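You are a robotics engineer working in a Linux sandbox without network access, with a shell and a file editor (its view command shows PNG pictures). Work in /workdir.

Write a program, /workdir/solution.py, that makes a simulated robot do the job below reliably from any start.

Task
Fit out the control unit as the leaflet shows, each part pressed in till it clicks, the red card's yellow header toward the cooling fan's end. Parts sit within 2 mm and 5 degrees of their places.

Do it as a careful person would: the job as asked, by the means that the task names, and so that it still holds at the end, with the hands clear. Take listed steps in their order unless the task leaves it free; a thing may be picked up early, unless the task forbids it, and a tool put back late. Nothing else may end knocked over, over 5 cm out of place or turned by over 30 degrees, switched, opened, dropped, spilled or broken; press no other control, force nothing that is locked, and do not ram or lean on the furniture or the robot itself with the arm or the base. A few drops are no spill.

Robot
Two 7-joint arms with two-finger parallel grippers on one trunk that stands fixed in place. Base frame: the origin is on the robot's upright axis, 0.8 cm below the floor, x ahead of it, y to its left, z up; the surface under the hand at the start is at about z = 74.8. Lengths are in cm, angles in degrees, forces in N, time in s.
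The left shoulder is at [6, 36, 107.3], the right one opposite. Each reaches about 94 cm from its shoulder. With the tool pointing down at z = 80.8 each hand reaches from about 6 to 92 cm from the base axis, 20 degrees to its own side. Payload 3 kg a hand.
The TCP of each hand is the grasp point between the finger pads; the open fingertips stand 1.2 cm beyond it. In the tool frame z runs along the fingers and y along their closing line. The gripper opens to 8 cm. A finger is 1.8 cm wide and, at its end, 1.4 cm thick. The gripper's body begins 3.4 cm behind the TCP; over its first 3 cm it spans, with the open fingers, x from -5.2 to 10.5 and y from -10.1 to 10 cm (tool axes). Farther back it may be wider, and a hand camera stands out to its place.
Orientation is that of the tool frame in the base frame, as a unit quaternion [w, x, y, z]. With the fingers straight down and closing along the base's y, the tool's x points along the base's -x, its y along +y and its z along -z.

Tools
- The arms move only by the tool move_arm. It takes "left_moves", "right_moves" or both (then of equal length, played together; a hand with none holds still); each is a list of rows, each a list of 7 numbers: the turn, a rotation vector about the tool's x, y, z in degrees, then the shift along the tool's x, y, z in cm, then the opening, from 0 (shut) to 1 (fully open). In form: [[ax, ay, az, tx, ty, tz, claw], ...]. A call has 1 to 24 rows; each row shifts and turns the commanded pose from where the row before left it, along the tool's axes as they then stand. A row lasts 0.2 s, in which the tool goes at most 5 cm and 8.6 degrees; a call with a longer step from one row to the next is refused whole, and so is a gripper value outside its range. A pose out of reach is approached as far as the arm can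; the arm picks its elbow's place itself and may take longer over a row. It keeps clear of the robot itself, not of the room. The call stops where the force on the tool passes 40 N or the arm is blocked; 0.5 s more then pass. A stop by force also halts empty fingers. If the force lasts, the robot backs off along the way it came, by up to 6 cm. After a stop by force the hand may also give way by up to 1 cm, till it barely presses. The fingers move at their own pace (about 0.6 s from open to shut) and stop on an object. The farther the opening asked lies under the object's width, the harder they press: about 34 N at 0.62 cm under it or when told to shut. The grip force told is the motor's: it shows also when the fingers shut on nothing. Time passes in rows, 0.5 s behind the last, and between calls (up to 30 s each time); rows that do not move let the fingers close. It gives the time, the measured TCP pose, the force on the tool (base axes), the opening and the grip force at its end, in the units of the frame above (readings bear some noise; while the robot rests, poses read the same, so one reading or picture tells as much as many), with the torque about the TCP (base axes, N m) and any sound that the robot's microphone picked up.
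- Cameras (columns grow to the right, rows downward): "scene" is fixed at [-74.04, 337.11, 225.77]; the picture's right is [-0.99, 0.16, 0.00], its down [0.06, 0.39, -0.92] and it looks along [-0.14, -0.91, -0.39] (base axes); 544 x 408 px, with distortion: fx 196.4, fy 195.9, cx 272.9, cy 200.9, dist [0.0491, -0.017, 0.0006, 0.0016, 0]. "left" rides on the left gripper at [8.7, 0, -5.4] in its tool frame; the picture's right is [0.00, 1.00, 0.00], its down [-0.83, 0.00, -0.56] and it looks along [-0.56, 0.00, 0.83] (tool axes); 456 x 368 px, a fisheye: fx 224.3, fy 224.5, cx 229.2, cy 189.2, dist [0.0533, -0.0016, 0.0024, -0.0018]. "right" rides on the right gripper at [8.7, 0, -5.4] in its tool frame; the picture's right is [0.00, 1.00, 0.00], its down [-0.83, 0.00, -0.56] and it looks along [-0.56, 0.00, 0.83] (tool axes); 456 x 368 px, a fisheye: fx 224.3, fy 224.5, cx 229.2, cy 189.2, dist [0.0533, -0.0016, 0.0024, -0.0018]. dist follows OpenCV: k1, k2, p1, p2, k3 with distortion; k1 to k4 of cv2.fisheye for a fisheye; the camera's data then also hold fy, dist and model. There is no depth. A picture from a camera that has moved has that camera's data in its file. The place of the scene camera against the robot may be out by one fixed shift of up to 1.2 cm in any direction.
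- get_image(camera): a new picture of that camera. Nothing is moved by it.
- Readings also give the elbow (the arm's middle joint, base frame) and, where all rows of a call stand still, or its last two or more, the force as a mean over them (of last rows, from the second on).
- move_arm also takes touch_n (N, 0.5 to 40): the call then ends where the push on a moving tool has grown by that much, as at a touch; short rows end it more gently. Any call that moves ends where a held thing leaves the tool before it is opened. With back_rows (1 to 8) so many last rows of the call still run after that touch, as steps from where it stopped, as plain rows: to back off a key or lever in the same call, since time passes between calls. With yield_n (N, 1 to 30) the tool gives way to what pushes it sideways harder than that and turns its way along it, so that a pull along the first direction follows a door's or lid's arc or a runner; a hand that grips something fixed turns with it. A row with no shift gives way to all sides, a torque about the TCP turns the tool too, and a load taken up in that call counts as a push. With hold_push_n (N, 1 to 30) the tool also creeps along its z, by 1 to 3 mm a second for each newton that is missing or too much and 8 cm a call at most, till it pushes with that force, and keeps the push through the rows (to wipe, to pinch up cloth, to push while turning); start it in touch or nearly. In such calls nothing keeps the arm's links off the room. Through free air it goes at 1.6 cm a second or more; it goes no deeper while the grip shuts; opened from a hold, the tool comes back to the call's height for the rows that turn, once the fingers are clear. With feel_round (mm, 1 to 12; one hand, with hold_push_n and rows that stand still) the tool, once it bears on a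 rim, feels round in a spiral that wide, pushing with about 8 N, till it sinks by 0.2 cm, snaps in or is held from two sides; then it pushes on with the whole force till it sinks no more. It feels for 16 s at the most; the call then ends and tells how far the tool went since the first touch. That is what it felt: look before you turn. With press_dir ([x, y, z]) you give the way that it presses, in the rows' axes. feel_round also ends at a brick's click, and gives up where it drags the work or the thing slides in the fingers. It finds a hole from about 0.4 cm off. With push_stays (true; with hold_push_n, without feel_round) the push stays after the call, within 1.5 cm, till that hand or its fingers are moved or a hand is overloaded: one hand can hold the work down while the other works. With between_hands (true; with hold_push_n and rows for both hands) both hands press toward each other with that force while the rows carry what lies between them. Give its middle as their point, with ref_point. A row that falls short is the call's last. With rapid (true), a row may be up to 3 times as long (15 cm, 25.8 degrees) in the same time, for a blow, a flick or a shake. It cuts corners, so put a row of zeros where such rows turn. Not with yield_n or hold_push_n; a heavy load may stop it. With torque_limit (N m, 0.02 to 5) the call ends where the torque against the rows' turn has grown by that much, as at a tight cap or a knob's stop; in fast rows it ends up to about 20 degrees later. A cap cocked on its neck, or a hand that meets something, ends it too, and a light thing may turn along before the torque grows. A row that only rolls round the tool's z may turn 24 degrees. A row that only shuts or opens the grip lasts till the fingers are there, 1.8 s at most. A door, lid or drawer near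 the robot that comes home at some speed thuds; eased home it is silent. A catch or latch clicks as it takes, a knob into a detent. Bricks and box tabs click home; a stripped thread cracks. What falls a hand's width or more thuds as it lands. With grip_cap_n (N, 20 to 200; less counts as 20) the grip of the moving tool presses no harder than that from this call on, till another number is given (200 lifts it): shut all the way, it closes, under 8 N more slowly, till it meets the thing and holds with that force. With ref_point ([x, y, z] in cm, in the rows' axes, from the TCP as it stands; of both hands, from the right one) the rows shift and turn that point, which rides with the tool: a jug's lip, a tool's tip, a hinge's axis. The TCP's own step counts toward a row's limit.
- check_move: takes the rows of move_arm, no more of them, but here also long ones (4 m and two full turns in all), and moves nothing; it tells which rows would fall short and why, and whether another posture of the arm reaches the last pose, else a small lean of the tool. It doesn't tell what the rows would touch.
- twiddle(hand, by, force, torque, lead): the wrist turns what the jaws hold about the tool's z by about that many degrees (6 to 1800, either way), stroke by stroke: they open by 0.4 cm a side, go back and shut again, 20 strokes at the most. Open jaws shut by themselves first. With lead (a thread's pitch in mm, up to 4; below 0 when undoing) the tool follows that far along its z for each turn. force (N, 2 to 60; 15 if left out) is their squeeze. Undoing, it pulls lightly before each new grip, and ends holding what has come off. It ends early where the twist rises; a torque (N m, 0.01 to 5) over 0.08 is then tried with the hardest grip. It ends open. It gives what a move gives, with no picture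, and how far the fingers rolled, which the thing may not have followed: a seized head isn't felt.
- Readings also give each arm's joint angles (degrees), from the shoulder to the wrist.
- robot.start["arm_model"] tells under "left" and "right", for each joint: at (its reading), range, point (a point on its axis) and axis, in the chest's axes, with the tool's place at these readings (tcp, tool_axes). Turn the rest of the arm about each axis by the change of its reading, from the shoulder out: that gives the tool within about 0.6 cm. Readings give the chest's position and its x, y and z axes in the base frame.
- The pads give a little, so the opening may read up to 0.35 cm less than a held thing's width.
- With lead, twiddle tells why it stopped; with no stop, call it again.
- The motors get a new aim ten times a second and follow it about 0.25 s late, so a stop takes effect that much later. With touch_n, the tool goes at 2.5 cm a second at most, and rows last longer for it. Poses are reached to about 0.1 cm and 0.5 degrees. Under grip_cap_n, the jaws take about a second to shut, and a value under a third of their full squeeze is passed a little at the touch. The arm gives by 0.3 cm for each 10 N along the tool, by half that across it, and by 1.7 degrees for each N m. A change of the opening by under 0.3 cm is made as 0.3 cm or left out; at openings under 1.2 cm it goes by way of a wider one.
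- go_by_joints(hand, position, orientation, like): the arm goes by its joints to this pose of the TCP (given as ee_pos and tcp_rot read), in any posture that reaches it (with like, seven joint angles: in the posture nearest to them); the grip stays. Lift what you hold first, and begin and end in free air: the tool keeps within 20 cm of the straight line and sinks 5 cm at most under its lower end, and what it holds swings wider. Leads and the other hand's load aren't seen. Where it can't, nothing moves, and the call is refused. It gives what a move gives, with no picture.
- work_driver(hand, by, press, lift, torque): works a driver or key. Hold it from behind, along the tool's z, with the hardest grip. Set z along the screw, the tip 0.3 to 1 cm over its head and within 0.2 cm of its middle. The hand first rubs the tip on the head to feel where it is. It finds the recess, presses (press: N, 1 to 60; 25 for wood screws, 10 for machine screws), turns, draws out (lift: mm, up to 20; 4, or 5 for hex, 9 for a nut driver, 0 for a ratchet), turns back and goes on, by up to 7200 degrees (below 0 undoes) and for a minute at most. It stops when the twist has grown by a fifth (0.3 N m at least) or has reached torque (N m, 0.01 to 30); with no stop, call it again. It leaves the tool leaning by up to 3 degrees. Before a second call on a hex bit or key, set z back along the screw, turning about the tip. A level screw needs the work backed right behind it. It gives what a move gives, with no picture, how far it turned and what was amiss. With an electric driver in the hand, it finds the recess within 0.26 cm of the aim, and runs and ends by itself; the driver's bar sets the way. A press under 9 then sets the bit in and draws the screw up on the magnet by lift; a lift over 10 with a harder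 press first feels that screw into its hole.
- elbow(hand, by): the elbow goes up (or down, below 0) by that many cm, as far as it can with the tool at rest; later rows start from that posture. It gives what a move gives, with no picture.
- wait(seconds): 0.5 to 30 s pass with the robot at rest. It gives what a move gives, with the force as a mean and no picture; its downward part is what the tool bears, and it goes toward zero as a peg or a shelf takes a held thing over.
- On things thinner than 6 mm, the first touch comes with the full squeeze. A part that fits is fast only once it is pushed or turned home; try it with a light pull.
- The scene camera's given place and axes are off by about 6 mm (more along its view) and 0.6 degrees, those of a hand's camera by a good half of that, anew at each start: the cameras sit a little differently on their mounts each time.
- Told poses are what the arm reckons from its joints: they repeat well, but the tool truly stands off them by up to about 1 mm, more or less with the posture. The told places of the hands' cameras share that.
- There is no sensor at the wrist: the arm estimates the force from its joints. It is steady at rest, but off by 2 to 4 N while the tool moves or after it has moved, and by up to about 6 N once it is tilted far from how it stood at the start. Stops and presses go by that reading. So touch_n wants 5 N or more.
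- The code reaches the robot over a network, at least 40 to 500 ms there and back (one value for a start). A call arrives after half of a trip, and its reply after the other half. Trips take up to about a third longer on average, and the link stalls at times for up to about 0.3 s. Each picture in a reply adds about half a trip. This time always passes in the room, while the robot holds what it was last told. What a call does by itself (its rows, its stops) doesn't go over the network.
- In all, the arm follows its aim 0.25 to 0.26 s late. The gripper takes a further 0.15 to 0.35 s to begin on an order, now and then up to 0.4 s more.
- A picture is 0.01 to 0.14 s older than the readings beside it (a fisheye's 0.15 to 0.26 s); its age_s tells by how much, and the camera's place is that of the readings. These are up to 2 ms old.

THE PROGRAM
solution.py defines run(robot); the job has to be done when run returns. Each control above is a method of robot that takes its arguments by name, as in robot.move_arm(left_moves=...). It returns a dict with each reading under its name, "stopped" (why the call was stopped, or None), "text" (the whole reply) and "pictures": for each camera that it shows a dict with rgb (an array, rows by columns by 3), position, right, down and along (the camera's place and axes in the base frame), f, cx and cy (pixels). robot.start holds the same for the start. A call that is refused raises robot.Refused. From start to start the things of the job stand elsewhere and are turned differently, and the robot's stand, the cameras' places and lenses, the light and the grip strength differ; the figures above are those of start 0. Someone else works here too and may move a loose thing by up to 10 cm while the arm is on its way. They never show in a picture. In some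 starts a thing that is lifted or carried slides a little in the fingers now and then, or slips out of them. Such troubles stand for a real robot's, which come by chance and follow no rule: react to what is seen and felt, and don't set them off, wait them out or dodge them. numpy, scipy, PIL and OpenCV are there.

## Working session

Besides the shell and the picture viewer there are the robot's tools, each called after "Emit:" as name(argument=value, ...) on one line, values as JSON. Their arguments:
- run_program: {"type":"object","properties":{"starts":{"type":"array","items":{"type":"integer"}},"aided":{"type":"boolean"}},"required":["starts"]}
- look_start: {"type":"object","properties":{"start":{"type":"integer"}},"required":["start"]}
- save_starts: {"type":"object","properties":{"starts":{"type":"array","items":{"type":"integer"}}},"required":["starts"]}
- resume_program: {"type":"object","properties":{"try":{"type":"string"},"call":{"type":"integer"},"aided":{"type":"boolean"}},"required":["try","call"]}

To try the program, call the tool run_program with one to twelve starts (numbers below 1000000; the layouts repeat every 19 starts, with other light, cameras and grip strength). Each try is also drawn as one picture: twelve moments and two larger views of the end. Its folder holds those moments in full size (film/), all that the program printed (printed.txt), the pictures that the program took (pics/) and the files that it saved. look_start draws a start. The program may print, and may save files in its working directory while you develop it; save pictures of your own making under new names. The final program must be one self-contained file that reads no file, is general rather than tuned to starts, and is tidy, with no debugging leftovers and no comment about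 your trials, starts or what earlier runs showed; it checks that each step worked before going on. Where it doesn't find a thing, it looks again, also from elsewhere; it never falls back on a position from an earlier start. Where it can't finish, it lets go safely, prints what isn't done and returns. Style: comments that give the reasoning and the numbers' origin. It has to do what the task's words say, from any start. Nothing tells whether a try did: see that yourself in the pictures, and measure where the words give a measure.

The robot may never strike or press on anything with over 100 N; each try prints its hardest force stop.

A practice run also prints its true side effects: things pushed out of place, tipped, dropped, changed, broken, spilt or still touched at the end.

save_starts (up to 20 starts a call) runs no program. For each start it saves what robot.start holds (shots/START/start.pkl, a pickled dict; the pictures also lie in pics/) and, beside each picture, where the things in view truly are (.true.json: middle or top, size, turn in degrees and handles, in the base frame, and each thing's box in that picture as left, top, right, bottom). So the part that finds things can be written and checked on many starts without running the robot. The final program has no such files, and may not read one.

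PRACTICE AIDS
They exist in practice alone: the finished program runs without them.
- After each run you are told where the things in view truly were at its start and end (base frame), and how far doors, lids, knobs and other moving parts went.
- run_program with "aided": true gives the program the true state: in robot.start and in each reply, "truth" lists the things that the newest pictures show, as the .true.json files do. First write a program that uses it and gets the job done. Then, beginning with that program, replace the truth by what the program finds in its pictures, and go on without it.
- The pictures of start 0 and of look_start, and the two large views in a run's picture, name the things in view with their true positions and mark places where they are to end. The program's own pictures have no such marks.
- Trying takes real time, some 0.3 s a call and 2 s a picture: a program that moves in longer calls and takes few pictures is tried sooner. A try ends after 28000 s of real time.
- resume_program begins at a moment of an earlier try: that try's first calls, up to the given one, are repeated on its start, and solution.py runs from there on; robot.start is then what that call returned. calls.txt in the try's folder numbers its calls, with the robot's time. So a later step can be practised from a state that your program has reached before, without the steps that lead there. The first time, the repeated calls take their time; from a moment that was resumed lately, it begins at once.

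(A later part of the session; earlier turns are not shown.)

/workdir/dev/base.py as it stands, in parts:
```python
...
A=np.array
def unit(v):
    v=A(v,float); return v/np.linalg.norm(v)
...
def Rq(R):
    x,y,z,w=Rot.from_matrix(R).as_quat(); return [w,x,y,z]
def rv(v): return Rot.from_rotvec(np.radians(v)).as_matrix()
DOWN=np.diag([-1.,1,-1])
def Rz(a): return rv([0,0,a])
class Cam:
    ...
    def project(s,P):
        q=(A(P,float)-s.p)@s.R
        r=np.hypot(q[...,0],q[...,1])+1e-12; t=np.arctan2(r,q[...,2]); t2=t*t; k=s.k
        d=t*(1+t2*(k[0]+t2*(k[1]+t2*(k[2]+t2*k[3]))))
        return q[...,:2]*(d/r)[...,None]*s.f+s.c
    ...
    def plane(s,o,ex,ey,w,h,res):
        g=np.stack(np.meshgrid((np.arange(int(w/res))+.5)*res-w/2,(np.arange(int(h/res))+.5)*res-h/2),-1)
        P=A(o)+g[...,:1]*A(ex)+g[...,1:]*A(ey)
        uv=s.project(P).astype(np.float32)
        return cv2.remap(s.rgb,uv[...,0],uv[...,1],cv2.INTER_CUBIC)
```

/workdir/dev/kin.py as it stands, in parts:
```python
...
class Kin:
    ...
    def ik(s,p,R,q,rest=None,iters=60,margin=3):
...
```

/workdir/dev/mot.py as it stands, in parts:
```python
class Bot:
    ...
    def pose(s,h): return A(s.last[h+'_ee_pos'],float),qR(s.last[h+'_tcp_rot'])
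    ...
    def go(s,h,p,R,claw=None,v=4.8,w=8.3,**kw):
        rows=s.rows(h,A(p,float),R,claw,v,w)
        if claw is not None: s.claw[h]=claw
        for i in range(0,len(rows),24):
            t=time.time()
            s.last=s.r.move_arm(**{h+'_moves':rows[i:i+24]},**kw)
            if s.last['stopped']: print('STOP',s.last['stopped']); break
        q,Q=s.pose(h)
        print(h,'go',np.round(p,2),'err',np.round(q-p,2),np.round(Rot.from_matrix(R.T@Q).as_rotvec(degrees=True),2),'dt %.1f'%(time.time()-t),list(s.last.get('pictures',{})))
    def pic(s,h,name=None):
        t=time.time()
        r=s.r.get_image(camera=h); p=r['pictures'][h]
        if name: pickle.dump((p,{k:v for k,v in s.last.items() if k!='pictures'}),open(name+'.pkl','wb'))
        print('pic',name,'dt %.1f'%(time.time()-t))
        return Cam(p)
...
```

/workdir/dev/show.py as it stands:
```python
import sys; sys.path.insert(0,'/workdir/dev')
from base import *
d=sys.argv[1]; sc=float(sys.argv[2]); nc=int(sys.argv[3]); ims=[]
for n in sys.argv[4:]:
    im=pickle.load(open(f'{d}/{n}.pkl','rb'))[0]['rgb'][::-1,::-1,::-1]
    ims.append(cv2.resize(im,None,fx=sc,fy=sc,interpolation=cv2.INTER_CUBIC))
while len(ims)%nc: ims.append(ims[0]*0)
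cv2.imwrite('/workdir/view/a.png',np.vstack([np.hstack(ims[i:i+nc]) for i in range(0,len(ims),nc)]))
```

View /workdir/view/a.png

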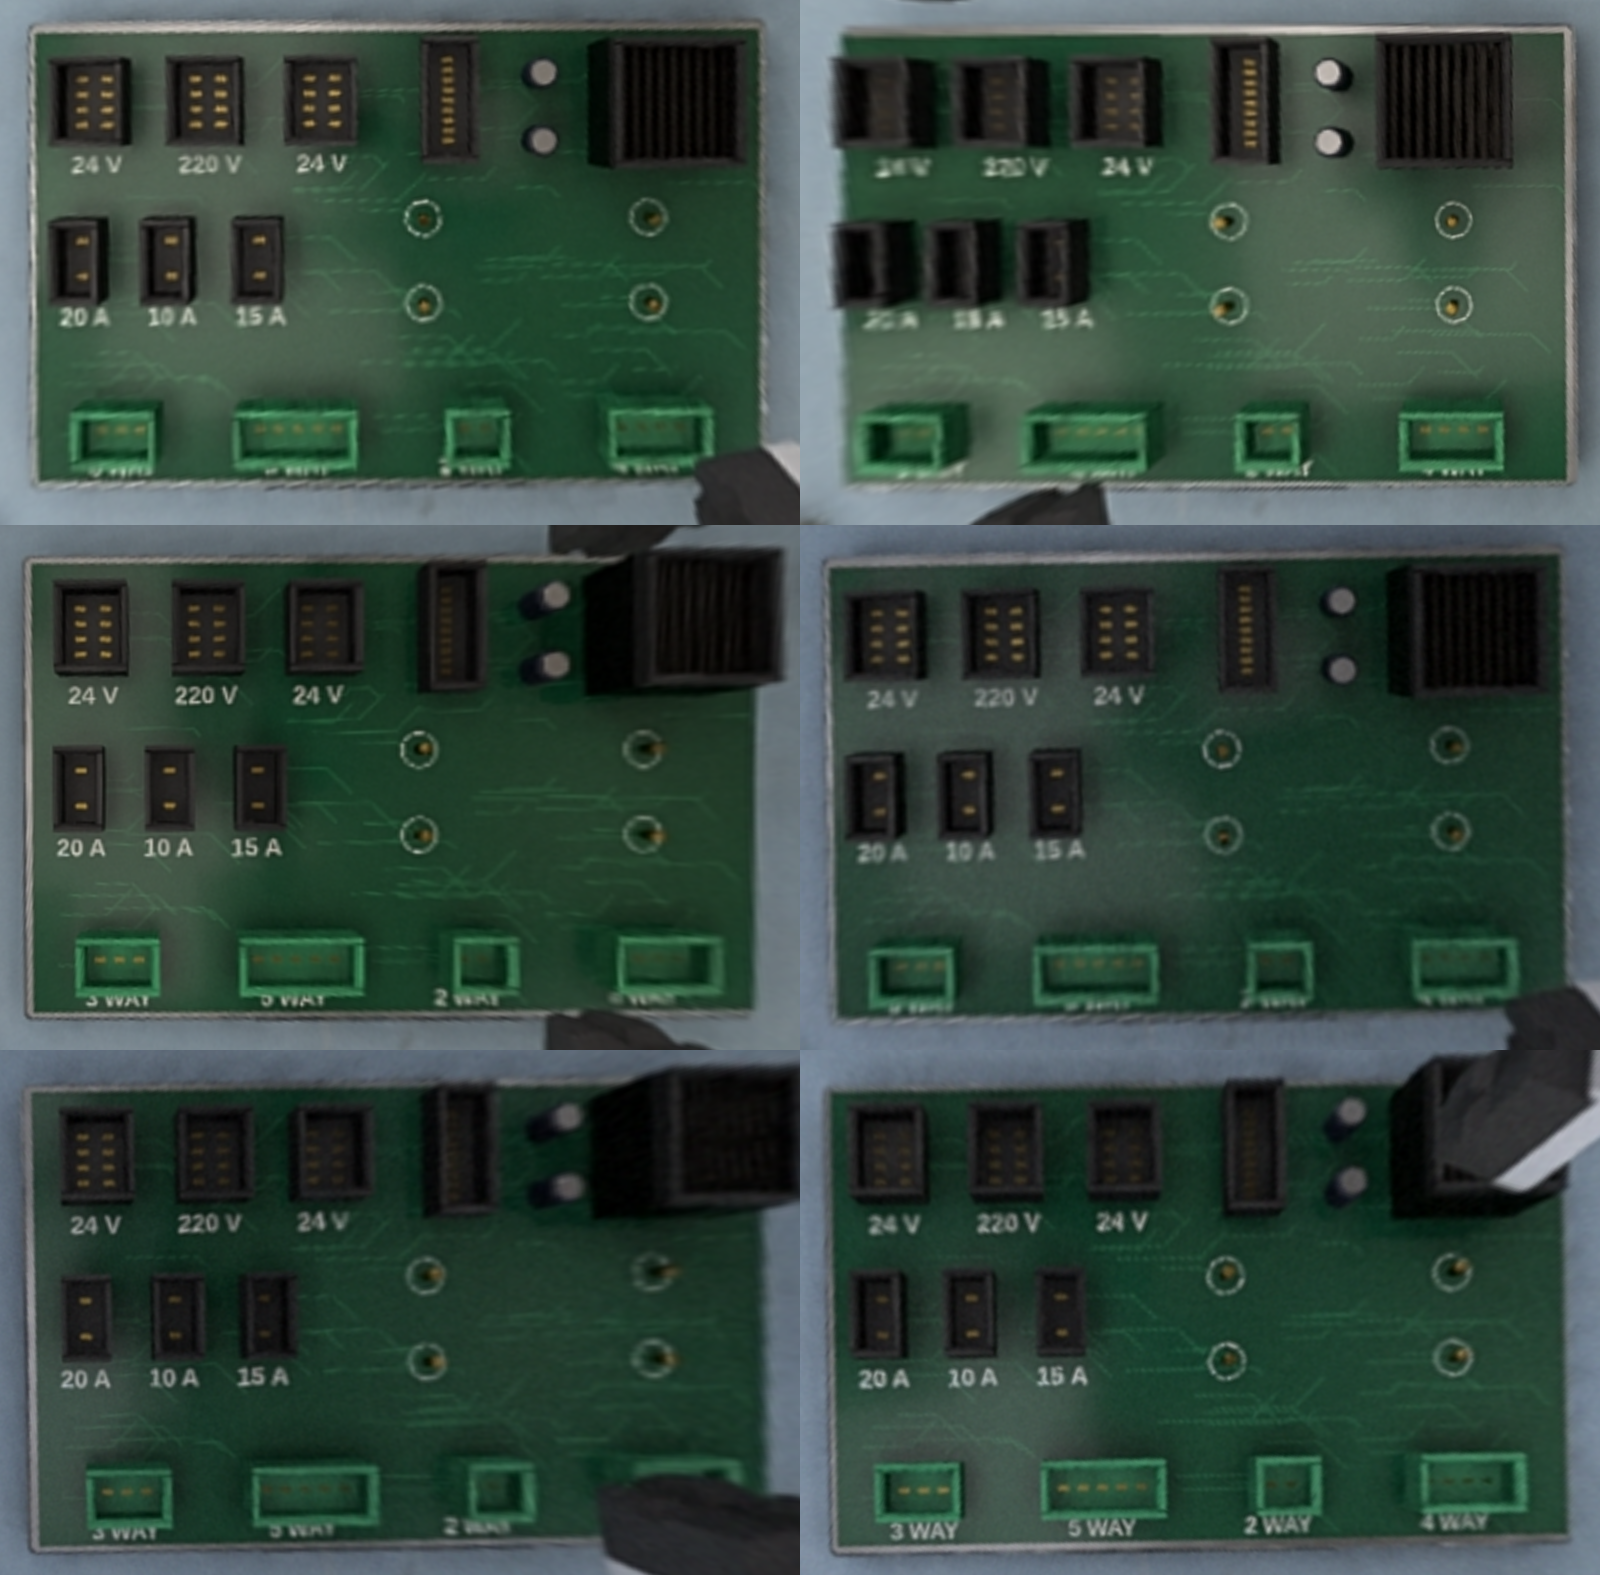

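```bash
cd /workdir; cat > dev/ba0.py <<'E'
exec(open('dev/base.py').read())
from scipy.optimize import least_squares
import copy
np.set_printoptions(precision=3,suppress=True,linewidth=150)
S=32.2/30
files=[('left',f'runs/005_start0/left{i}.pkl') for i in range(9)]+[('right',f'runs/005_start0/right{i}.pkl') for i in (0,2,5,7,8)]+[('left',f'runs/003_start0/b{i}.pkl') for i in range(5)]
cams=[Cam(pickle.load(open(f,'rb'))[0]) for h,f in files]
L=A([[1,1.7],[1,-1.7],[10,1.7],[10,-1.7],[-12.2,3.85],[-7.7,3.85],[-3.2,3.85],[-12.7,-2.25],[-9.2,-2.25],[-5.7,-2.25]])
he={'left':np.zeros(6),'right':np.zeros(6)}; B=A([64.1,9.9,76.2,80.]); dv=np.zeros((len(cams),3))
def adj(i,he,dv):
    c=copy.copy(cams[i]); e=he[files[i][0]]; c.p=c.p+c.R@e[:3]+dv[i]; c.R=c.R@rv(e[3:]); return c
def W(B,P): return B[:3]+S*np.c_[P,np.zeros(len(P))]@Rz(B[3]).T
res=.04
yy,xx=(np.mgrid[:100,:100]+.5)*res-2
for rnd in range(4):
    obs=[]
    for i in range(len(cams)):
        c=adj(i,he,dv); R=Rz(B[3])
        for j,l in enumerate(L):
            P=W(B,l[None])[0]; uv=c.project(P)
            if not(20<uv[0]<436 and 15<uv[1]<300) or np.hypot(*(uv-c.c))>225: continue
            im=c.plane(P,R[:,0]*S,R[:,1]*S,4,4,res).astype(np.float32)
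            w=np.minimum(im[...,0],im[...,2]); bg=np.percentile(w[25:75],50)
            if j<4:
                k=np.exp(-((np.hypot(xx,yy)-.7)/.07)**2/2)[22:78,22:78].astype(np.float32)
                m=cv2.matchTemplate(w,k,cv2.TM_CCOEFF_NORMED); m=cv2.resize(m,None,fx=5,fy=5,interpolation=cv2.INTER_CUBIC)
                y,x=np.unravel_index(m.argmax(),m.shape)
                if m.max()<.45: continue
                d=(A([x,y])+.5)/5-.5-22; d*=res
            else:
                d=np.zeros(2)
                for _ in range(4):
                    win=(abs(xx-d[0])<1.55)&(abs(yy-d[1])<.55); ww=np.clip(w-bg-8,0,None)*win
                    d=A([(ww*xx).sum(),(ww*yy).sum()])/(ww.sum()+1e-9)
                if ww.max()<30: continue
            obs.append((i,j,c.project(W(B,(l+d)[None])[0])))
    def un(x):
        Ln=L.copy(); Ln[4:]=x[16:28].reshape(6,2); a,b,cc,dd=x[28:32]; Ln[:4]=[[a,cc+dd],[a,cc-dd],[b,cc+dd],[b,cc-dd]]
        return {'left':x[:6],'right':x[6:12]},x[12:16],Ln,x[32:].reshape(-1,3)
    def f(x):
        he,B,Ln,dv=un(x); P=W(B,Ln); cs=[adj(i,he,dv) for i in range(len(cams))]
        return np.r_[np.concatenate([cs[i].project(P[j])-uv for i,j,uv in obs])/.3,dv.ravel()/.04,x[:12]/.5,(x[28]+x[29]-11)/.01,x[30]/.01]
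    x=np.r_[he['left'],he['right'],B,L[4:].ravel(),L[0,0],L[2,0],0,L[0,1],dv.ravel()]
    r=least_squares(f,x,loss='soft_l1'); he,B,L,dv=un(r.x)
    print(len(obs),np.median(abs(r.fun[:2*len(obs)]))*.3,B,he)
print(L.T); print(dv.T)
pickle.dump(([adj(i,he,dv) for i in range(len(cams))],B,he),open('dev/ba0.pkl','wb'))
E
python3 dev/ba0.py
```

```text
178 0.12177390832903257 [64.289  9.837 76.418 80.42 ] {'left': array([ 0.027,  0.329, -0.097,  0.034,  0.038, -0.149]), 'right': array([ 0.145,  0.018,  0.059, -0.109, -0.245,  0.474])}
178 0.132290024305334 [64.288  9.837 76.402 80.437] {'left': array([ 0.025,  0.322, -0.082,  0.034,  0.046, -0.148]), 'right': array([ 0.143,  0.003,  0.08 , -0.124, -0.237,  0.485])}
178 0.1301957243436931 [64.288  9.837 76.407 80.421] {'left': array([ 0.023,  0.324, -0.085,  0.033,  0.051, -0.143]), 'right': array([ 0.145,  0.006,  0.076, -0.121, -0.239,  0.483])}
178 0.13044557892537512 [64.286  9.836 76.412 80.428] {'left': array([ 0.023,  0.322, -0.091,  0.026,  0.05 , -0.148]), 'right': array([ 0.138,  0.003,  0.071, -0.132, -0.225,  0.483])}
[[  1.005   1.005   9.995   9.995 -12.105  -7.66   -3.116 -12.579  -9.067  -5.54 ]
 [  1.699  -1.699   1.699  -1.699   3.887   3.882   3.895  -2.204  -2.206  -2.211]]
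[[ 0.017 -0.013  0.039  0.006  0.025  0.045  0.019  0.03   0.051 -0.013 -0.031 -0.037 -0.064 -0.052  0.019 -0.028  0.033 -0.022 -0.051]
 [-0.03   0.03   0.     0.021 -0.023  0.003 -0.007 -0.022 -0.031  0.017 -0.005  0.052  0.055  0.042 -0.021  0.003  0.006 -0.023 -0.032]
 [-0.006 -0.026 -0.009 -0.055  0.013  0.002  0.012  0.01   0.035 -0.001 -0.036  0.003  0.01   0.02   0.014 -0.012  0.014 -0.034  0.017]]
```

```bash
cd /workdir; cat > dev/t.py <<'E'
exec(open('dev/base.py').read())
cams,B,he=pickle.load(open('dev/ba0.pkl','rb')); S=32.2/30; R=Rz(B[3]); O=B[:3]+R[:,1]*.2*S
def crop(i,x,y,z,w=6.4):
    res=w/440
    im=cams[i].plane(O+S*R@[x,y,z],R[:,0]*S,-R[:,1]*S,w,w,res)[...,::-1]
    im=np.ascontiguousarray((255*(im/255.)**.55).astype(np.uint8))
    for a in np.arange(np.ceil(x-w/2),x+w/2,.5):
        for b in np.arange(np.ceil(y-w/2),y+w/2,.5):
            cv2.circle(im,(int((a-x+w/2)/res),int((y-b+w/2)/res)),1,(0,0,255) if a%1==0 and b%1==0 else (0,255,255),-1)
    e=(cams[i].p-O)@R/S
    cv2.putText(im,f'{x},{y},{z} cam{e.round(1)}',(2,12),0,.42,(255,255,255))
    return im[:440,:440]
for i,c in enumerate(cams): print(i,((c.p-O)@R/S).round(1))
T=[(2,-12,6,0),(2,-12,6,1),(3,-9,0,0),(3,-9,0,1),(15,2,6,0),(15,2,6,1),(15,10,6,3),(1,10,6,3),(3,-11,-7,0),(3,-11,-7,1),(3,-4,-7,1),(4,10,-7,1)]
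ims=[crop(*t) for t in T]
cv2.imwrite('view/a.png',np.vstack([np.hstack(ims[i:i+4]) for i in (0,4,8)]))
E
python3 dev/t.py | tr '\n' ' '
```

```text
0 [-0.7  5.3 22. ] 1 [ 6.4  8.4 14.6] 2 [-8.4  5.9 14.6] 3 [-7.1 -1.4 14.6] 4 [ 7.6  1.  14.6] 5 [12.4  3.9 18.4] 6 [-0.5  1.7 16.5] 7 [-9.1  0.5 18.4] 8 [ 6.  -2.5 20.2] 9 [-0.7  5.6 21.8] 10 [-8.4  6.2 14.4] 11 [-12.9  -0.2  18.2] 12 [ 8.9  3.4 18.2] 13 [-4.8 -4.4 20. ] 14 [-0.3  3.4 22. ] 15 [ 6.5  7.4 14.5] 16 [-8.1  5.  14.5] 17 [-7.  -2.3 14.5] 18 [ 7.8  0.1 14.7] 
```

View /workdir/view/a.png

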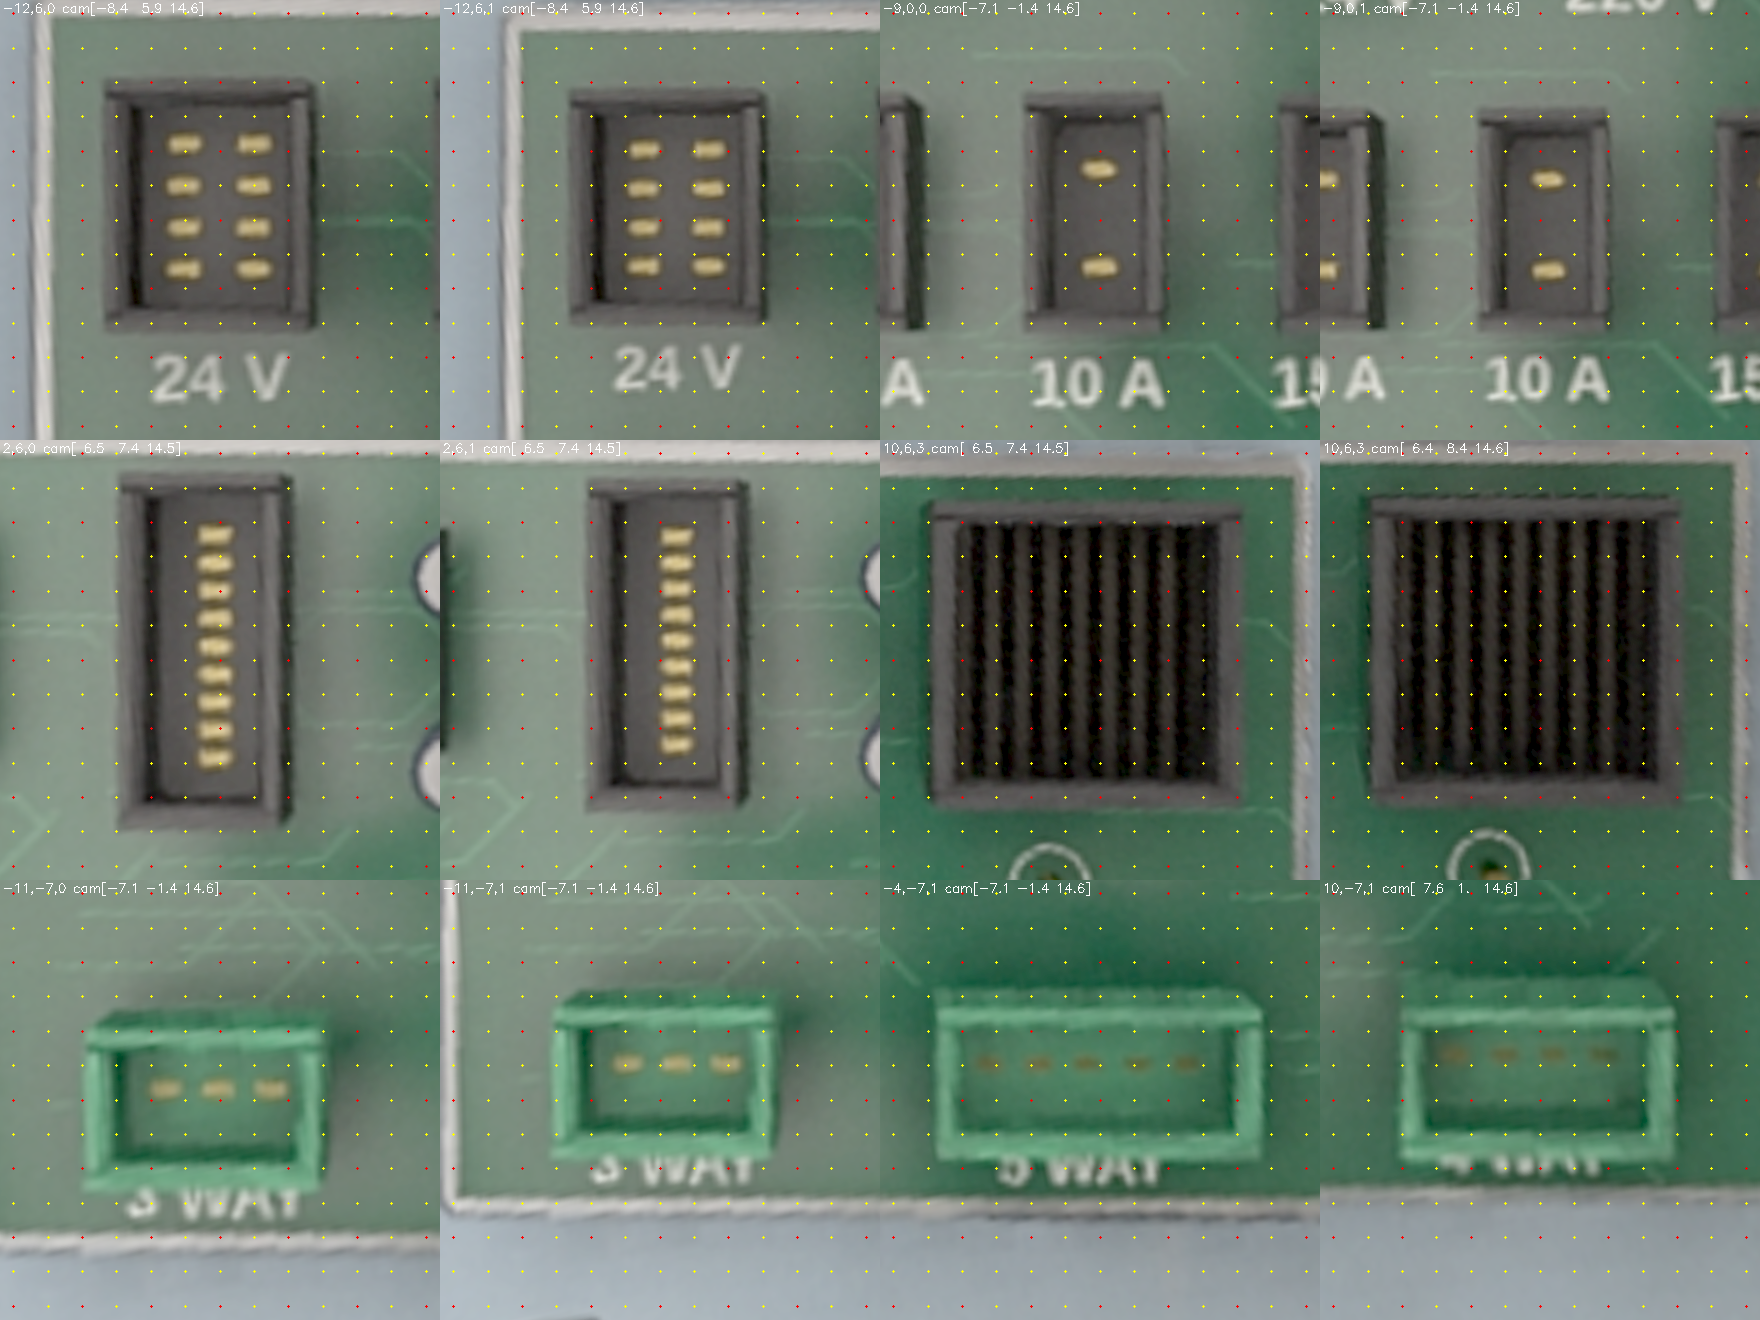

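```bash
cd /workdir; cat > dev/edge.py <<'E'
from scipy.ndimage import gaussian_filter1d
class Box:
    def __init__(s,c,h,R=np.eye(3)): s.c=A(c,float); s.h=A(h,float); s.R=R
def outline(box,eye,step,top=False):
    e=(eye-box.c)@box.R; U=[];T=[];N=[]
    for k in range(3):
        i,j=(k+1)%3,(k+2)%3
        for a in(-1,1):
            for b in(-1,1):
                fa,fb=a*e[i]>box.h[i],b*e[j]>box.h[j]
                if top:
                    if not((i==2 and a==1)or(j==2 and b==1)): continue
                elif fa==fb: continue
                n=max(1,int(2*box.h[k]/step)); u=np.zeros((n,3)); u[:,i]=a;u[:,j]=b;u[:,k]=((np.arange(n)+.5)/n*2-1)*max(0,1-.15/box.h[k])
                o=np.zeros(3);o[i]=a;o[j]=b
                if top:o[2]=0
                U.append(u);T.append(np.tile(np.eye(3)[k],(n,1)));N.append(np.tile(o,(n,1)))
    return np.vstack(U),np.vstack(T),np.vstack(N)
def hidden(P,eye,boxes,grow=0.):
    out=np.zeros(len(P),bool)
    for b in boxes:
        o=(eye-b.c)@b.R; d=(P-eye)@b.R; d=np.where(abs(d)<1e-9,1e-9,d)
        t1=(-b.h-grow-o)/d; t2=(b.h+grow-o)/d
        a=np.minimum(t1,t2).max(1); z=np.maximum(t1,t2).min(1)
        out|=(a<z)&(a<1)&(z>0)
    return out
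def profiles(cam,img,P,T,N,rad):
    uv=cam.project(P); t=cam.project(P+.01*T)-uv; t/=np.linalg.norm(t,axis=1,keepdims=True)+1e-12
    n=t[:,::-1]*[1,-1]; n*=np.sign(((cam.project(P+.01*N)-uv)*n).sum(1))[:,None]
    s=np.arange(-rad-2,rad+2.01,.25)
    g=(uv[:,None,None]+s[None,:,None,None]*n[:,None,None]+A([-1,0,1.])[None,None,:,None]*t[:,None,None]).astype(np.float32)
    v=cv2.remap(img,g[...,0].reshape(len(P),-1),g[...,1].reshape(len(P),-1),cv2.INTER_LINEAR)
    return uv,n,s,v.reshape((len(P),len(s),3)+img.shape[2:]).mean(2)
def peak(s,g,rad):
    w=np.exp(-.5*(s/(rad*1.2))**2)*(abs(s)<=rad); i=np.clip((g*w).argmax(1),1,len(s)-2); r=np.arange(len(g))
    for _ in range(3): i=np.clip(i+(g[r,i+1]>g[r,i])-(g[r,i-1]>g[r,i]).astype(int),1,len(s)-2)
    a,b,c=g[r,i-1],g[r,i],g[r,i+1]
    return s[i]+.25*np.clip(.5*(a-c)/np.minimum(a-2*b+c,-1e-9),-1,1),b*(abs(s[i])<=rad)
def inview(cam,uv):
    h,w=cam.rgb.shape[:2]
    return (uv[:,0]>6)&(uv[:,0]<w-7)&(uv[:,1]>6)&(uv[:,1]<h-7)&(np.linalg.norm(uv-cam.c,axis=1)<235)
CAMR=A([[0,1,0],[-.8266,0,-.5627],[-.5627,0,.8266]]).T
def handboxes(cam,o=8.):
    R=cam.R@CAMR.T; p=cam.p-R@A([8.7,0,-5.4])
    bs=[((0,0,-7.2),(3.1,10.2,3.9))]
    for s in(-1,1): bs+=[((0,s*(o/2+.7),.3),(1.1,1,1.2)),((0,s*(o/2+1.7),-2),(1.3,1.3,1.8))]
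    return [Box(p+R@c,h,R) for c,h in bs]
E
cat > dev/ba1.py <<'E'
exec(open('dev/base.py').read()); exec(open('dev/edge.py').read())
from scipy.optimize import least_squares
import copy
np.set_printoptions(precision=3,suppress=True,linewidth=150)
cams,B,he=pickle.load(open('dev/ba0.pkl','rb')); S=32.2/30; R=Rz(B[3]); O=B[:3]+R[:,1]*.2*S
# x,y,hx,hy,z0,z1
M=A([[-12,6.2,1.37,1.72,0,1],[-7.6,6.2,1.37,1.72,0,1],[-3.1,6.2,1.37,1.72,0,1],[2,6.2,1.08,2.42,0,1],[10,6.2,2.3,2.3,0,2.7],
 [-12.5,.1,.93,1.63,0,1],[-9,.1,.93,1.63,0,1],[-5.5,.1,.93,1.63,0,1],
 [-11,-6.8,1.6,1.08,0,1],[-4,-6.8,2.35,1.08,0,1],[3,-6.8,1.2,1.08,0,1],[10,-6.8,1.95,1.08,0,1],[0,0,14.7,9.2,-.1,0],
 [5.5,7.4,.55,0,0,1.2],[5.5,5,.55,0,0,1.2],[1,1.5,.7,0,0,0],[1,-1.9,.7,0,0,0],[10,1.5,.7,0,0,0],[10,-1.9,.7,0,0,0]],float)
def box(m): return Box(O+S*R@[m[0],m[1],(m[4]+m[5])/2],S*A([m[2],m[3],(m[5]-m[4])/2]),R)
an=np.arange(24)/24*2*np.pi; CN=np.c_[np.cos(an),np.sin(an),0*an]; CT=np.c_[-np.sin(an),np.cos(an),0*an]
for k in range(len(M)):
  for rad in (4,3,2,2):
    obs=[]
    for c in cams:
        f=c.rgb.astype(np.float32); occ=[box(m) for j,m in enumerate(M[:12]) if j!=k]+handboxes(c)
        if k<13:
            b=box(M[k]); U,T,N=outline(b,c.p,.25,top=k>=8); fn=lambda m,U=U:(lambda b:b.c+(U*b.h)@R.T)(box(m))
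        else:
            T,N=CT,CN; fn=lambda m:O+S*(A([m[0],m[1],m[5]])+m[2]*CN)@R.T
        P=fn(M[k]); F=-(2*f[...,1]-f[...,0]) if k<8 else f[...,1] if k<12 else -f[...,0] if k==12 else f[...,0]
        uv,n,s,v=profiles(c,np.ascontiguousarray(F),P,T@R.T,N@R.T,rad)
        g=-gaussian_filter1d(v,2.5,axis=1,order=1)*4 if k<15 else -gaussian_filter1d(v,3.5,axis=1,order=2)*16
        d,q=peak(s,g,rad); ok=inview(c,uv)&~hidden(P,c.p,occ,.1)&(q>4)
        obs.append((c,fn,uv+d[:,None]*n,n,ok))
    def res(m): return np.r_[np.concatenate([((c.project(fn(m))-t)*n).sum(1)[ok] for c,fn,t,n,ok in obs])/.3,(m-M[k])*.1]
    r=least_squares(res,M[k],loss='cauchy'); M[k]=r.x
  print(k,M[k],len(r.fun),np.median(abs(r.fun))*.3)
E
python3 dev/ba1.py
```

```text
0 [-11.957   6.188   1.386   1.729   0.055   0.955] 723 0.22745564640104654
1 [-7.481  6.201  1.381  1.74   0.038  0.891] 880 0.22837574977043645
2 [-2.99   6.196  1.381  1.742  0.025  0.85 ] 986 0.2439902799595898
3 [1.99  6.204 1.101 2.445 0.055 0.935] 1157 0.244910211638995
4 [9.996 6.007 2.391 2.388 0.011 2.372] 1420 0.21350451132033743
5 [-12.466   0.016   0.939   1.633   0.054   0.95 ] 781 0.16979918191671656
6 [-8.976  0.004  0.94   1.649  0.046  0.865] 895 0.2256073206048304
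7 [-5.483  0.007  0.946  1.648  0.048  0.903] 947 0.2101459438119354
8 [-10.99   -6.786   1.605   1.113  -0.008   0.965] 645 0.1895037922364552
9 [-4.004 -6.783  2.362  1.108  0.002  0.969] 952 0.17163658841690566
10 [ 2.985 -6.869  1.221  1.196 -0.001  0.968] 542 0.16797218041935819
11 [ 9.979 -6.787  1.985  1.113  0.005  0.965] 661 0.1606678078179366
12 [ 0.006  0.017 14.468  8.976 -0.1   -0.017] 5029 0.13710974152909322
13 [ 5.492  7.203  0.452 -0.     0.     1.191] 440 0.10569962205207523
14 [5.493 4.607 0.453 0.    0.    1.184] 462 0.10103196571355909
15 [1.005 1.5   0.671 0.    0.    0.007] 462 0.09591859135784084
16 [ 1.004 -1.898  0.671  0.     0.     0.003] 380 0.08319349049064947
17 [ 9.999  1.498  0.67   0.     0.    -0.007] 440 0.09955704617458429
18 [ 9.998 -1.9    0.668 -0.     0.    -0.017] 453 0.09580224434449026
```

```bash
cd /workdir
cat > dev/e1.py <<'E'
np.set_printoptions(precision=2,suppress=True,linewidth=150)
REST=A([0,0,0,120,0,60,0.]); S=32.2/30; RB=Rz(80.43); O=A([64.08,9.87,76.41]); TZ=74.8
UP=A([0,0,1.])
def frame(z,x): z=unit(z); x=unit(A(x,float)-z*(z@A(x,float))); return A([x,np.cross(z,x),z]).T
class X(Bot):
    def __init__(s,robot):
        Bot.__init__(s,robot); st=pickle.load(open('/workdir/shots/0/start.pkl','rb')); s.K={h:Kin(st,h) for h in('left','right')}
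    def jump(s,h,p,R):
        q,e=s.K[h].ik(np.tile(p,(3,1)),np.tile(R,(3,1,1)),REST+A([[0]*6+[x] for x in(-150,-45,60)]),REST)
        i=e.argmin()
        if e[i]>.1: print('no ik',p); raise Exception
        s.last=s.r.go_by_joints(hand=h,position=[float(x) for x in p],orientation=[float(x) for x in Rq(R)],like=[float(x) for x in q[i]])
        if s.last['stopped']: print('STOP',s.last['stopped'])
    def grip(s,h,w,n=1,**kw):
        s.claw[h]=w/8; s.last=s.r.move_arm(**{h+'_moves':[[0,0,0,0,0,0,w/8]]*n},**kw); s.tell(h,'grip %.2f'%w)
    def tell(s,h,m):
        l=s.last; print(m,h,'t',l['time'],'p',l[h+'_ee_pos'],'F',l[h+'_ft_force'],'o',l[h+'_opening'],l[h+'_grasp_force'],{k:v for k,v in l.items() if not k.startswith(('left','right','chest','text','pict','time','truth')) and v})
    def bring(s,a,c,top,W,H,tag,ga=1.1,gb=1.2):
        b='right' if a=='left' else 'left'; sg=1 if a=='left' else -1
        t=Rz(top)[:,0]; R=frame(-UP,-t); p=A([c[0],c[1],TZ+1.35])+t*(-H/2+ga-.9)
        s.jump(a,p+[0,0,9],R); s.grip(a,W+1.6); s.go(a,p,R,v=2); s.tell(a,'down'); s.grip(a,0); s.go(a,p+[0,0,12],R); s.tell(a,'up'); s.pic(a,tag+'a')
        cen=R.T@(A(c)-p)
        C=A([45,0,92.]); RA=rv([-45*sg,0,0])@Rz(-90*sg)@DOWN; RBh=rv([45*sg,0,0])@Rz(90*sg)@DOWN
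        s.jump(a,C,RA); pc=C+RA@cen; pb=pc-RBh[:,2]*(H/2-gb+1.2)
        s.jump(b,pb-RBh[:,2]*6,RBh); s.grip(b,W+1.2); s.go(b,pb,RBh,v=2); s.pic(b,tag+'b'); s.grip(b,0); s.tell(a,'other'); s.grip(a,W+1.2); s.tell(b,'other')
        s.go(a,C-RA[:,2]*6,RA); s.pic(b,tag+'c'); s.pic(a,tag+'d'); s.jump(a,A([45,40*sg,100.]),DOWN)
        return b,H-gb+1.2
    def over(s,b,xy,z,yaw):
        p=O+S*RB@[xy[0],xy[1],0]+[0,0,z]; R=Rz(80.43+yaw)@DOWN
        s.jump(b,p+[0,0,8],R); s.go(b,p,R); return p,R
def run(robot):
    b=X(robot)
    b.jump('right',A([45,-40,100.]),DOWN)
    h,L=b.bring('left',[62.1,43.4,75.93],-35,2.8*S,3.6*S,'r')
    p,R=b.over(h,(-12,6.2),L+1.5,0); b.pic(h,'over'); print('floor at tcp z',O[2]+L)
    for dx,dy in [(.5,0),(.3,0),(.2,0),(.1,0),(0,.3),(0,.2),(0,.1),(0,0)]:
        q=p+RB@[dx,dy,0]; b.go(h,q,R); b.tell(h,'pre'); b.go(h,q-[0,0,1.6],R,v=.15,touch_n=6); b.tell(h,f'touch {dx} {dy} h={b.pose(h)[0][2]-O[2]-L:.2f}')
        b.go(h,q,R)
    b.go(h,p-[0,0,1.6],R,v=.15,touch_n=6)
    for f in (10,20,30):
        b.last=robot.move_arm(right_moves=[[0,0,0,0,0,0,0]]*4,hold_push_n=f); b.tell(h,f'push {f}')
    print(b.last['text'])
    b.grip(h,4.5); b.go(h,p+[0,0,5],R); b.pic(h,'done')
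E
cat dev/base.py dev/kin.py dev/mot.py dev/e1.py | sed "s/^        print(h,'go'/        0 and print(h,'go'/; s/^        print('pic'/        0 and print('pic'/" > solution.py
```

```text
(no output)
```

Emit:
run_program(starts=[0])

```text
start 0: the program ran to its end; ended at 76 s after 52 calls; force stops 0; side effects: none; picture: runs/006_start0/film.png
truly, at the start (base frame, cm): control chassis middle [64.1, 9.9, 77.0], turned 80.0 degrees; plug-in relay middle [62.1, 43.4, 75.9], turned 145.0 degrees; plug-in relay middle [43.1, 30.1, 75.9], turned -9.0 degrees; plug-in relay middle [78.7, 33.2, 75.9], turned 25.0 degrees; cartridge fuse middle [58.2, 33.8, 75.4], turned -115.0 degrees; cartridge fuse middle [62.2, 56.1, 75.4], turned 70.0 degrees; cartridge fuse middle [45.7, 19.9, 75.4], turned 153.0 degrees; three-way terminal block middle [67.8, 33.1, 75.6], turned 45.0 degrees; five-way terminal block middle [46.3, 42.1, 75.6], turned -135.0 degrees; two-way terminal block middle [69.1, 39.6, 75.6], turned -149.0 degrees; four-way terminal block middle [73.9, 46.5, 75.6], turned -107.0 degrees; encoder module middle [69.0, -32.9, 75.6], turned 10.0 degrees; cooling fan middle [46.2, -20.8, 75.6], turned 120.0 degrees; board pillar middle [48.2, 48.2, 75.4], turned 45.0 degrees; board pillar middle [65.2, -16.9, 75.4], turned -136.0 degrees; board pillar middle [73.8, -12.8, 75.4], turned -83.0 degrees
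truly, at the end (base frame, cm): control chassis middle [64.1, 9.9, 77.0], turned 80.0 degrees; plug-in relay middle [55.4, -1.7, 78.6], turned 80.0 degrees; plug-in relay middle [78.7, 33.2, 75.9], turned 25.0 degrees; cartridge fuse middle [58.2, 33.8, 75.4], turned -115.0 degrees; three-way terminal block middle [67.8, 33.1, 75.6], turned 45.0 degrees; five-way terminal block middle [46.3, 42.1, 75.6], turned -135.0 degrees; two-way terminal block middle [69.1, 39.6, 75.6], turned -149.0 degrees; encoder module middle [69.0, -32.9, 75.6], turned 10.0 degrees; cooling fan middle [46.2, -20.8, 75.6], turned 120.0 degrees; board pillar middle [65.2, -16.9, 75.4], turned -136.0 degrees; board pillar middle [73.8, -12.8, 75.4], turned -83.0 degrees; board pillar middle [45.8, -4.8, 75.4], turned 84.0 degrees; logic card middle [39.4, -0.1, 75.6], turned -88.0 degrees; card rest middle [56.6, -16.3, 75.5], turned -89.0 degrees; leaflet middle [94.1, 12.3, 87.3], turned -91.0 degrees
w lies on the row's line, as far along as the tool got
touch 0 0.1 h=1.00 right t 60.4 p [55.36, -1.64, 81.27] F [2.5, -0.3, -0.9] o 2.9 33.2 {'stopped': "stopped in row 7 (right hand): the force on the tool changed by as much as was asked; the commanded pose now lies on the row's line, as far along as the tool got", 'stopped in row 7 (right hand)': "the force on the tool changed by as much as was asked; the commanded pose now lies on the row's line, as far along as the tool got"}
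pre right t 62.3 p [55.41, -1.75, 81.78] F [0.7, 0.0, -1.5] o 2.9 34.2 {}
STOP stopped in row 6 (right hand): the force on the tool changed by as much as was asked; the commanded pose now lies on the row's line, as far along as the tool got
touch 0 0 h=1.03 right t 64.3 p [55.4, -1.71, 81.3] F [1.3, 0.3, -0.4] o 2.9 34.2 {'stopped': "stopped in row 6 (right hand): the force on the tool changed by as much as was asked; the commanded pose now lies on the row's line, as far along as the tool got", 'stopped in row 6 (right hand)': "the force on the tool changed by as much as was asked; the commanded pose now lies on the row's line, as far along as the tool got"}
STOP stopped in row 6 (right hand): the force on the tool changed by as much as was asked; the commanded pose now lies on the row's line, as far along as the tool got
push 10 right t 68.9 p [55.4, -1.69, 81.16] F [-1.8, -2.5, 9.9] o 2.9 33.8 {}
push 20 right t 70.5 p [55.41, -1.69, 81.02] F [-4.1, -2.6, 18.8] o 2.9 33.8 {}
push 30 right t 72.2 p [55.41, -1.7, 80.61] F [-8.8, -5.7, 30.1] o 2.9 33.9 {'heard': 'snap'}
time: 72.2
left_ee_pos: [44.9, 40.02, 100.04]
left_tcp_rot: [0.0, 0.001, 1.0, 0.0]
left_ft_force: [0.6, 0.9, -0.7]
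left_mean force: [0.6, 0.9, -0.74]
left_torque: [-0.12, -0.14, -0.15]
left_opening: 4.19
left_grasp_force: 0.1
left_joint angles: [-2.9, -21.6, -3.0, 152.6, -1.5, 49.1, -4.9]
left_elbow: [2.01, 36.2, 139.7]
right_ee_pos: [55.41, -1.7, 80.61]
right_tcp_rot: [-0.001, -0.645, 0.764, 0.001]
right_ft_force: [-8.8, -5.7, 30.1]
right_mean force: [-7.45, -5.04, 25.99]
right_torque: [-0.28, 0.25, 0.07]
right_opening: 2.9
right_grasp_force: 33.9
right_joint angles: [17.9, 34.2, 16.6, 114.6, -16.7, 33.6, -34.6]
right_elbow: [28.41, -26.31, 129.02]
right joints allow a turn about the tool's z of: [200.0, -200.0]
chest position: [-0.06, -0.0, 107.28]
chest axes: [[1.0, 0.0, 0.0008], [0.0, 1.0, 0.0001], [-0.0008, -0.0001, 1.0]]
heard: snap
grip 4.50 right t 74.4 p [55.4, -1.7, 80.6] F [0.4, 0.2, -0.4] o 4.52 0.1 {}
```

```bash
cd /workdir; grep -v STOP runs/006_start0/printed.txt | head -32 | cut -c1-130;  python3 dev/show.py runs/006_start0 1.3 3 ra rb rc rd over done
```

```text
grip 4.61 left t 5.0 p [60.72, 44.4, 85.18] F [0.5, 1.9, -0.7] o 4.59 0.1 {}
down left t 6.7 p [60.65, 44.35, 76.11] F [0.6, 1.6, 0.1] o 4.59 0.0 {}
grip 0.00 left t 8.6 p [60.67, 44.38, 76.12] F [0.5, 1.6, -0.8] o 3.0 34.2 {}
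up left t 9.9 p [60.7, 44.36, 88.12] F [0.9, 1.6, -1.7] o 3.0 33.7 {}
grip 4.21 right t 18.4 p [45.01, -6.94, 98.67] F [1.9, 0.2, -1.7] o 4.19 0.0 {}
grip 0.00 right t 22.2 p [44.98, -2.77, 94.44] F [3.2, 0.6, -0.9] o 2.9 34.6 {}
other left t 22.2 p [44.96, -0.0, 92.03] F [-4.3, 2.0, -0.4] o 3.0 34.0 {}
grip 4.21 left t 23.3 p [44.98, -0.0, 92.04] F [-2.3, 1.8, -0.2] o 4.19 0.1 {}
other right t 23.3 p [44.94, -2.76, 94.43] F [1.0, 0.4, -1.2] o 2.9 34.3 {}
floor at tcp z 80.274
pre right t 34.5 p [55.49, -1.28, 81.79] F [0.9, 0.0, -0.4] o 2.9 33.7 {}
touch 0.5 0 h=1.24 right t 36.4 p [55.5, -1.28, 81.51] F [0.4, 0.0, 1.2] o 2.9 33.7 {'stopped': "stopped in row 6 (right hand): th
pre right t 38.3 p [55.39, -1.52, 81.81] F [2.8, 1.3, -0.7] o 2.9 34.1 {}
touch 0.3 0 h=1.20 right t 40.3 p [55.49, -1.43, 81.47] F [1.5, 0.3, -0.7] o 2.9 33.6 {'stopped': "stopped in row 6 (right hand): 
pre right t 42.1 p [55.4, -1.48, 81.8] F [1.7, 0.9, -2.2] o 2.9 34.0 {}
touch 0.2 0 h=1.01 right t 44.1 p [55.42, -1.55, 81.28] F [1.5, 0.9, -0.7] o 2.9 34.0 {'stopped': "stopped in row 6 (right hand): 
pre right t 46.0 p [55.43, -1.65, 81.83] F [0.6, 0.8, -0.9] o 2.9 33.9 {}
touch 0.1 0 h=0.98 right t 48.3 p [55.42, -1.58, 81.25] F [0.6, 0.7, -1.3] o 2.9 33.5 {'stopped': "stopped in row 8 (right hand): 
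pre right t 50.2 p [55.11, -1.72, 81.83] F [2.1, 0.4, -1.0] o 2.9 34.1 {}
touch 0 0.3 h=1.24 right t 52.1 p [55.09, -1.7, 81.51] F [1.7, -0.1, -1.6] o 2.9 34.3 {'stopped': "stopped in row 6 (right hand): 
pre right t 54.1 p [55.15, -1.68, 81.68] F [1.1, -0.2, -2.4] o 2.9 34.1 {}
touch 0 0.2 h=1.04 right t 56.1 p [55.36, -1.66, 81.31] F [4.4, 0.7, -1.5] o 2.9 34.4 {'stopped': "stopped in row 6 (right hand): 
pre right t 58.1 p [55.39, -1.65, 81.85] F [0.7, 0.2, -1.1] o 2.9 33.4 {}
touch 0 0.1 h=1.00 right t 60.4 p [55.36, -1.64, 81.27] F [2.5, -0.3, -0.9] o 2.9 33.2 {'stopped': "stopped in row 7 (right hand):
pre right t 62.3 p [55.41, -1.75, 81.78] F [0.7, 0.0, -1.5] o 2.9 34.2 {}
touch 0 0 h=1.03 right t 64.3 p [55.4, -1.71, 81.3] F [1.3, 0.3, -0.4] o 2.9 34.2 {'stopped': "stopped in row 6 (right hand): the 
push 10 right t 68.9 p [55.4, -1.69, 81.16] F [-1.8, -2.5, 9.9] o 2.9 33.8 {}
push 20 right t 70.5 p [55.41, -1.69, 81.02] F [-4.1, -2.6, 18.8] o 2.9 33.8 {}
push 30 right t 72.2 p [55.41, -1.7, 80.61] F [-8.8, -5.7, 30.1] o 2.9 33.9 {'heard': 'snap'}
time: 72.2
left_ee_pos: [44.9, 40.02, 100.04]
left_tcp_rot: [0.0, 0.001, 1.0, 0.0]
```

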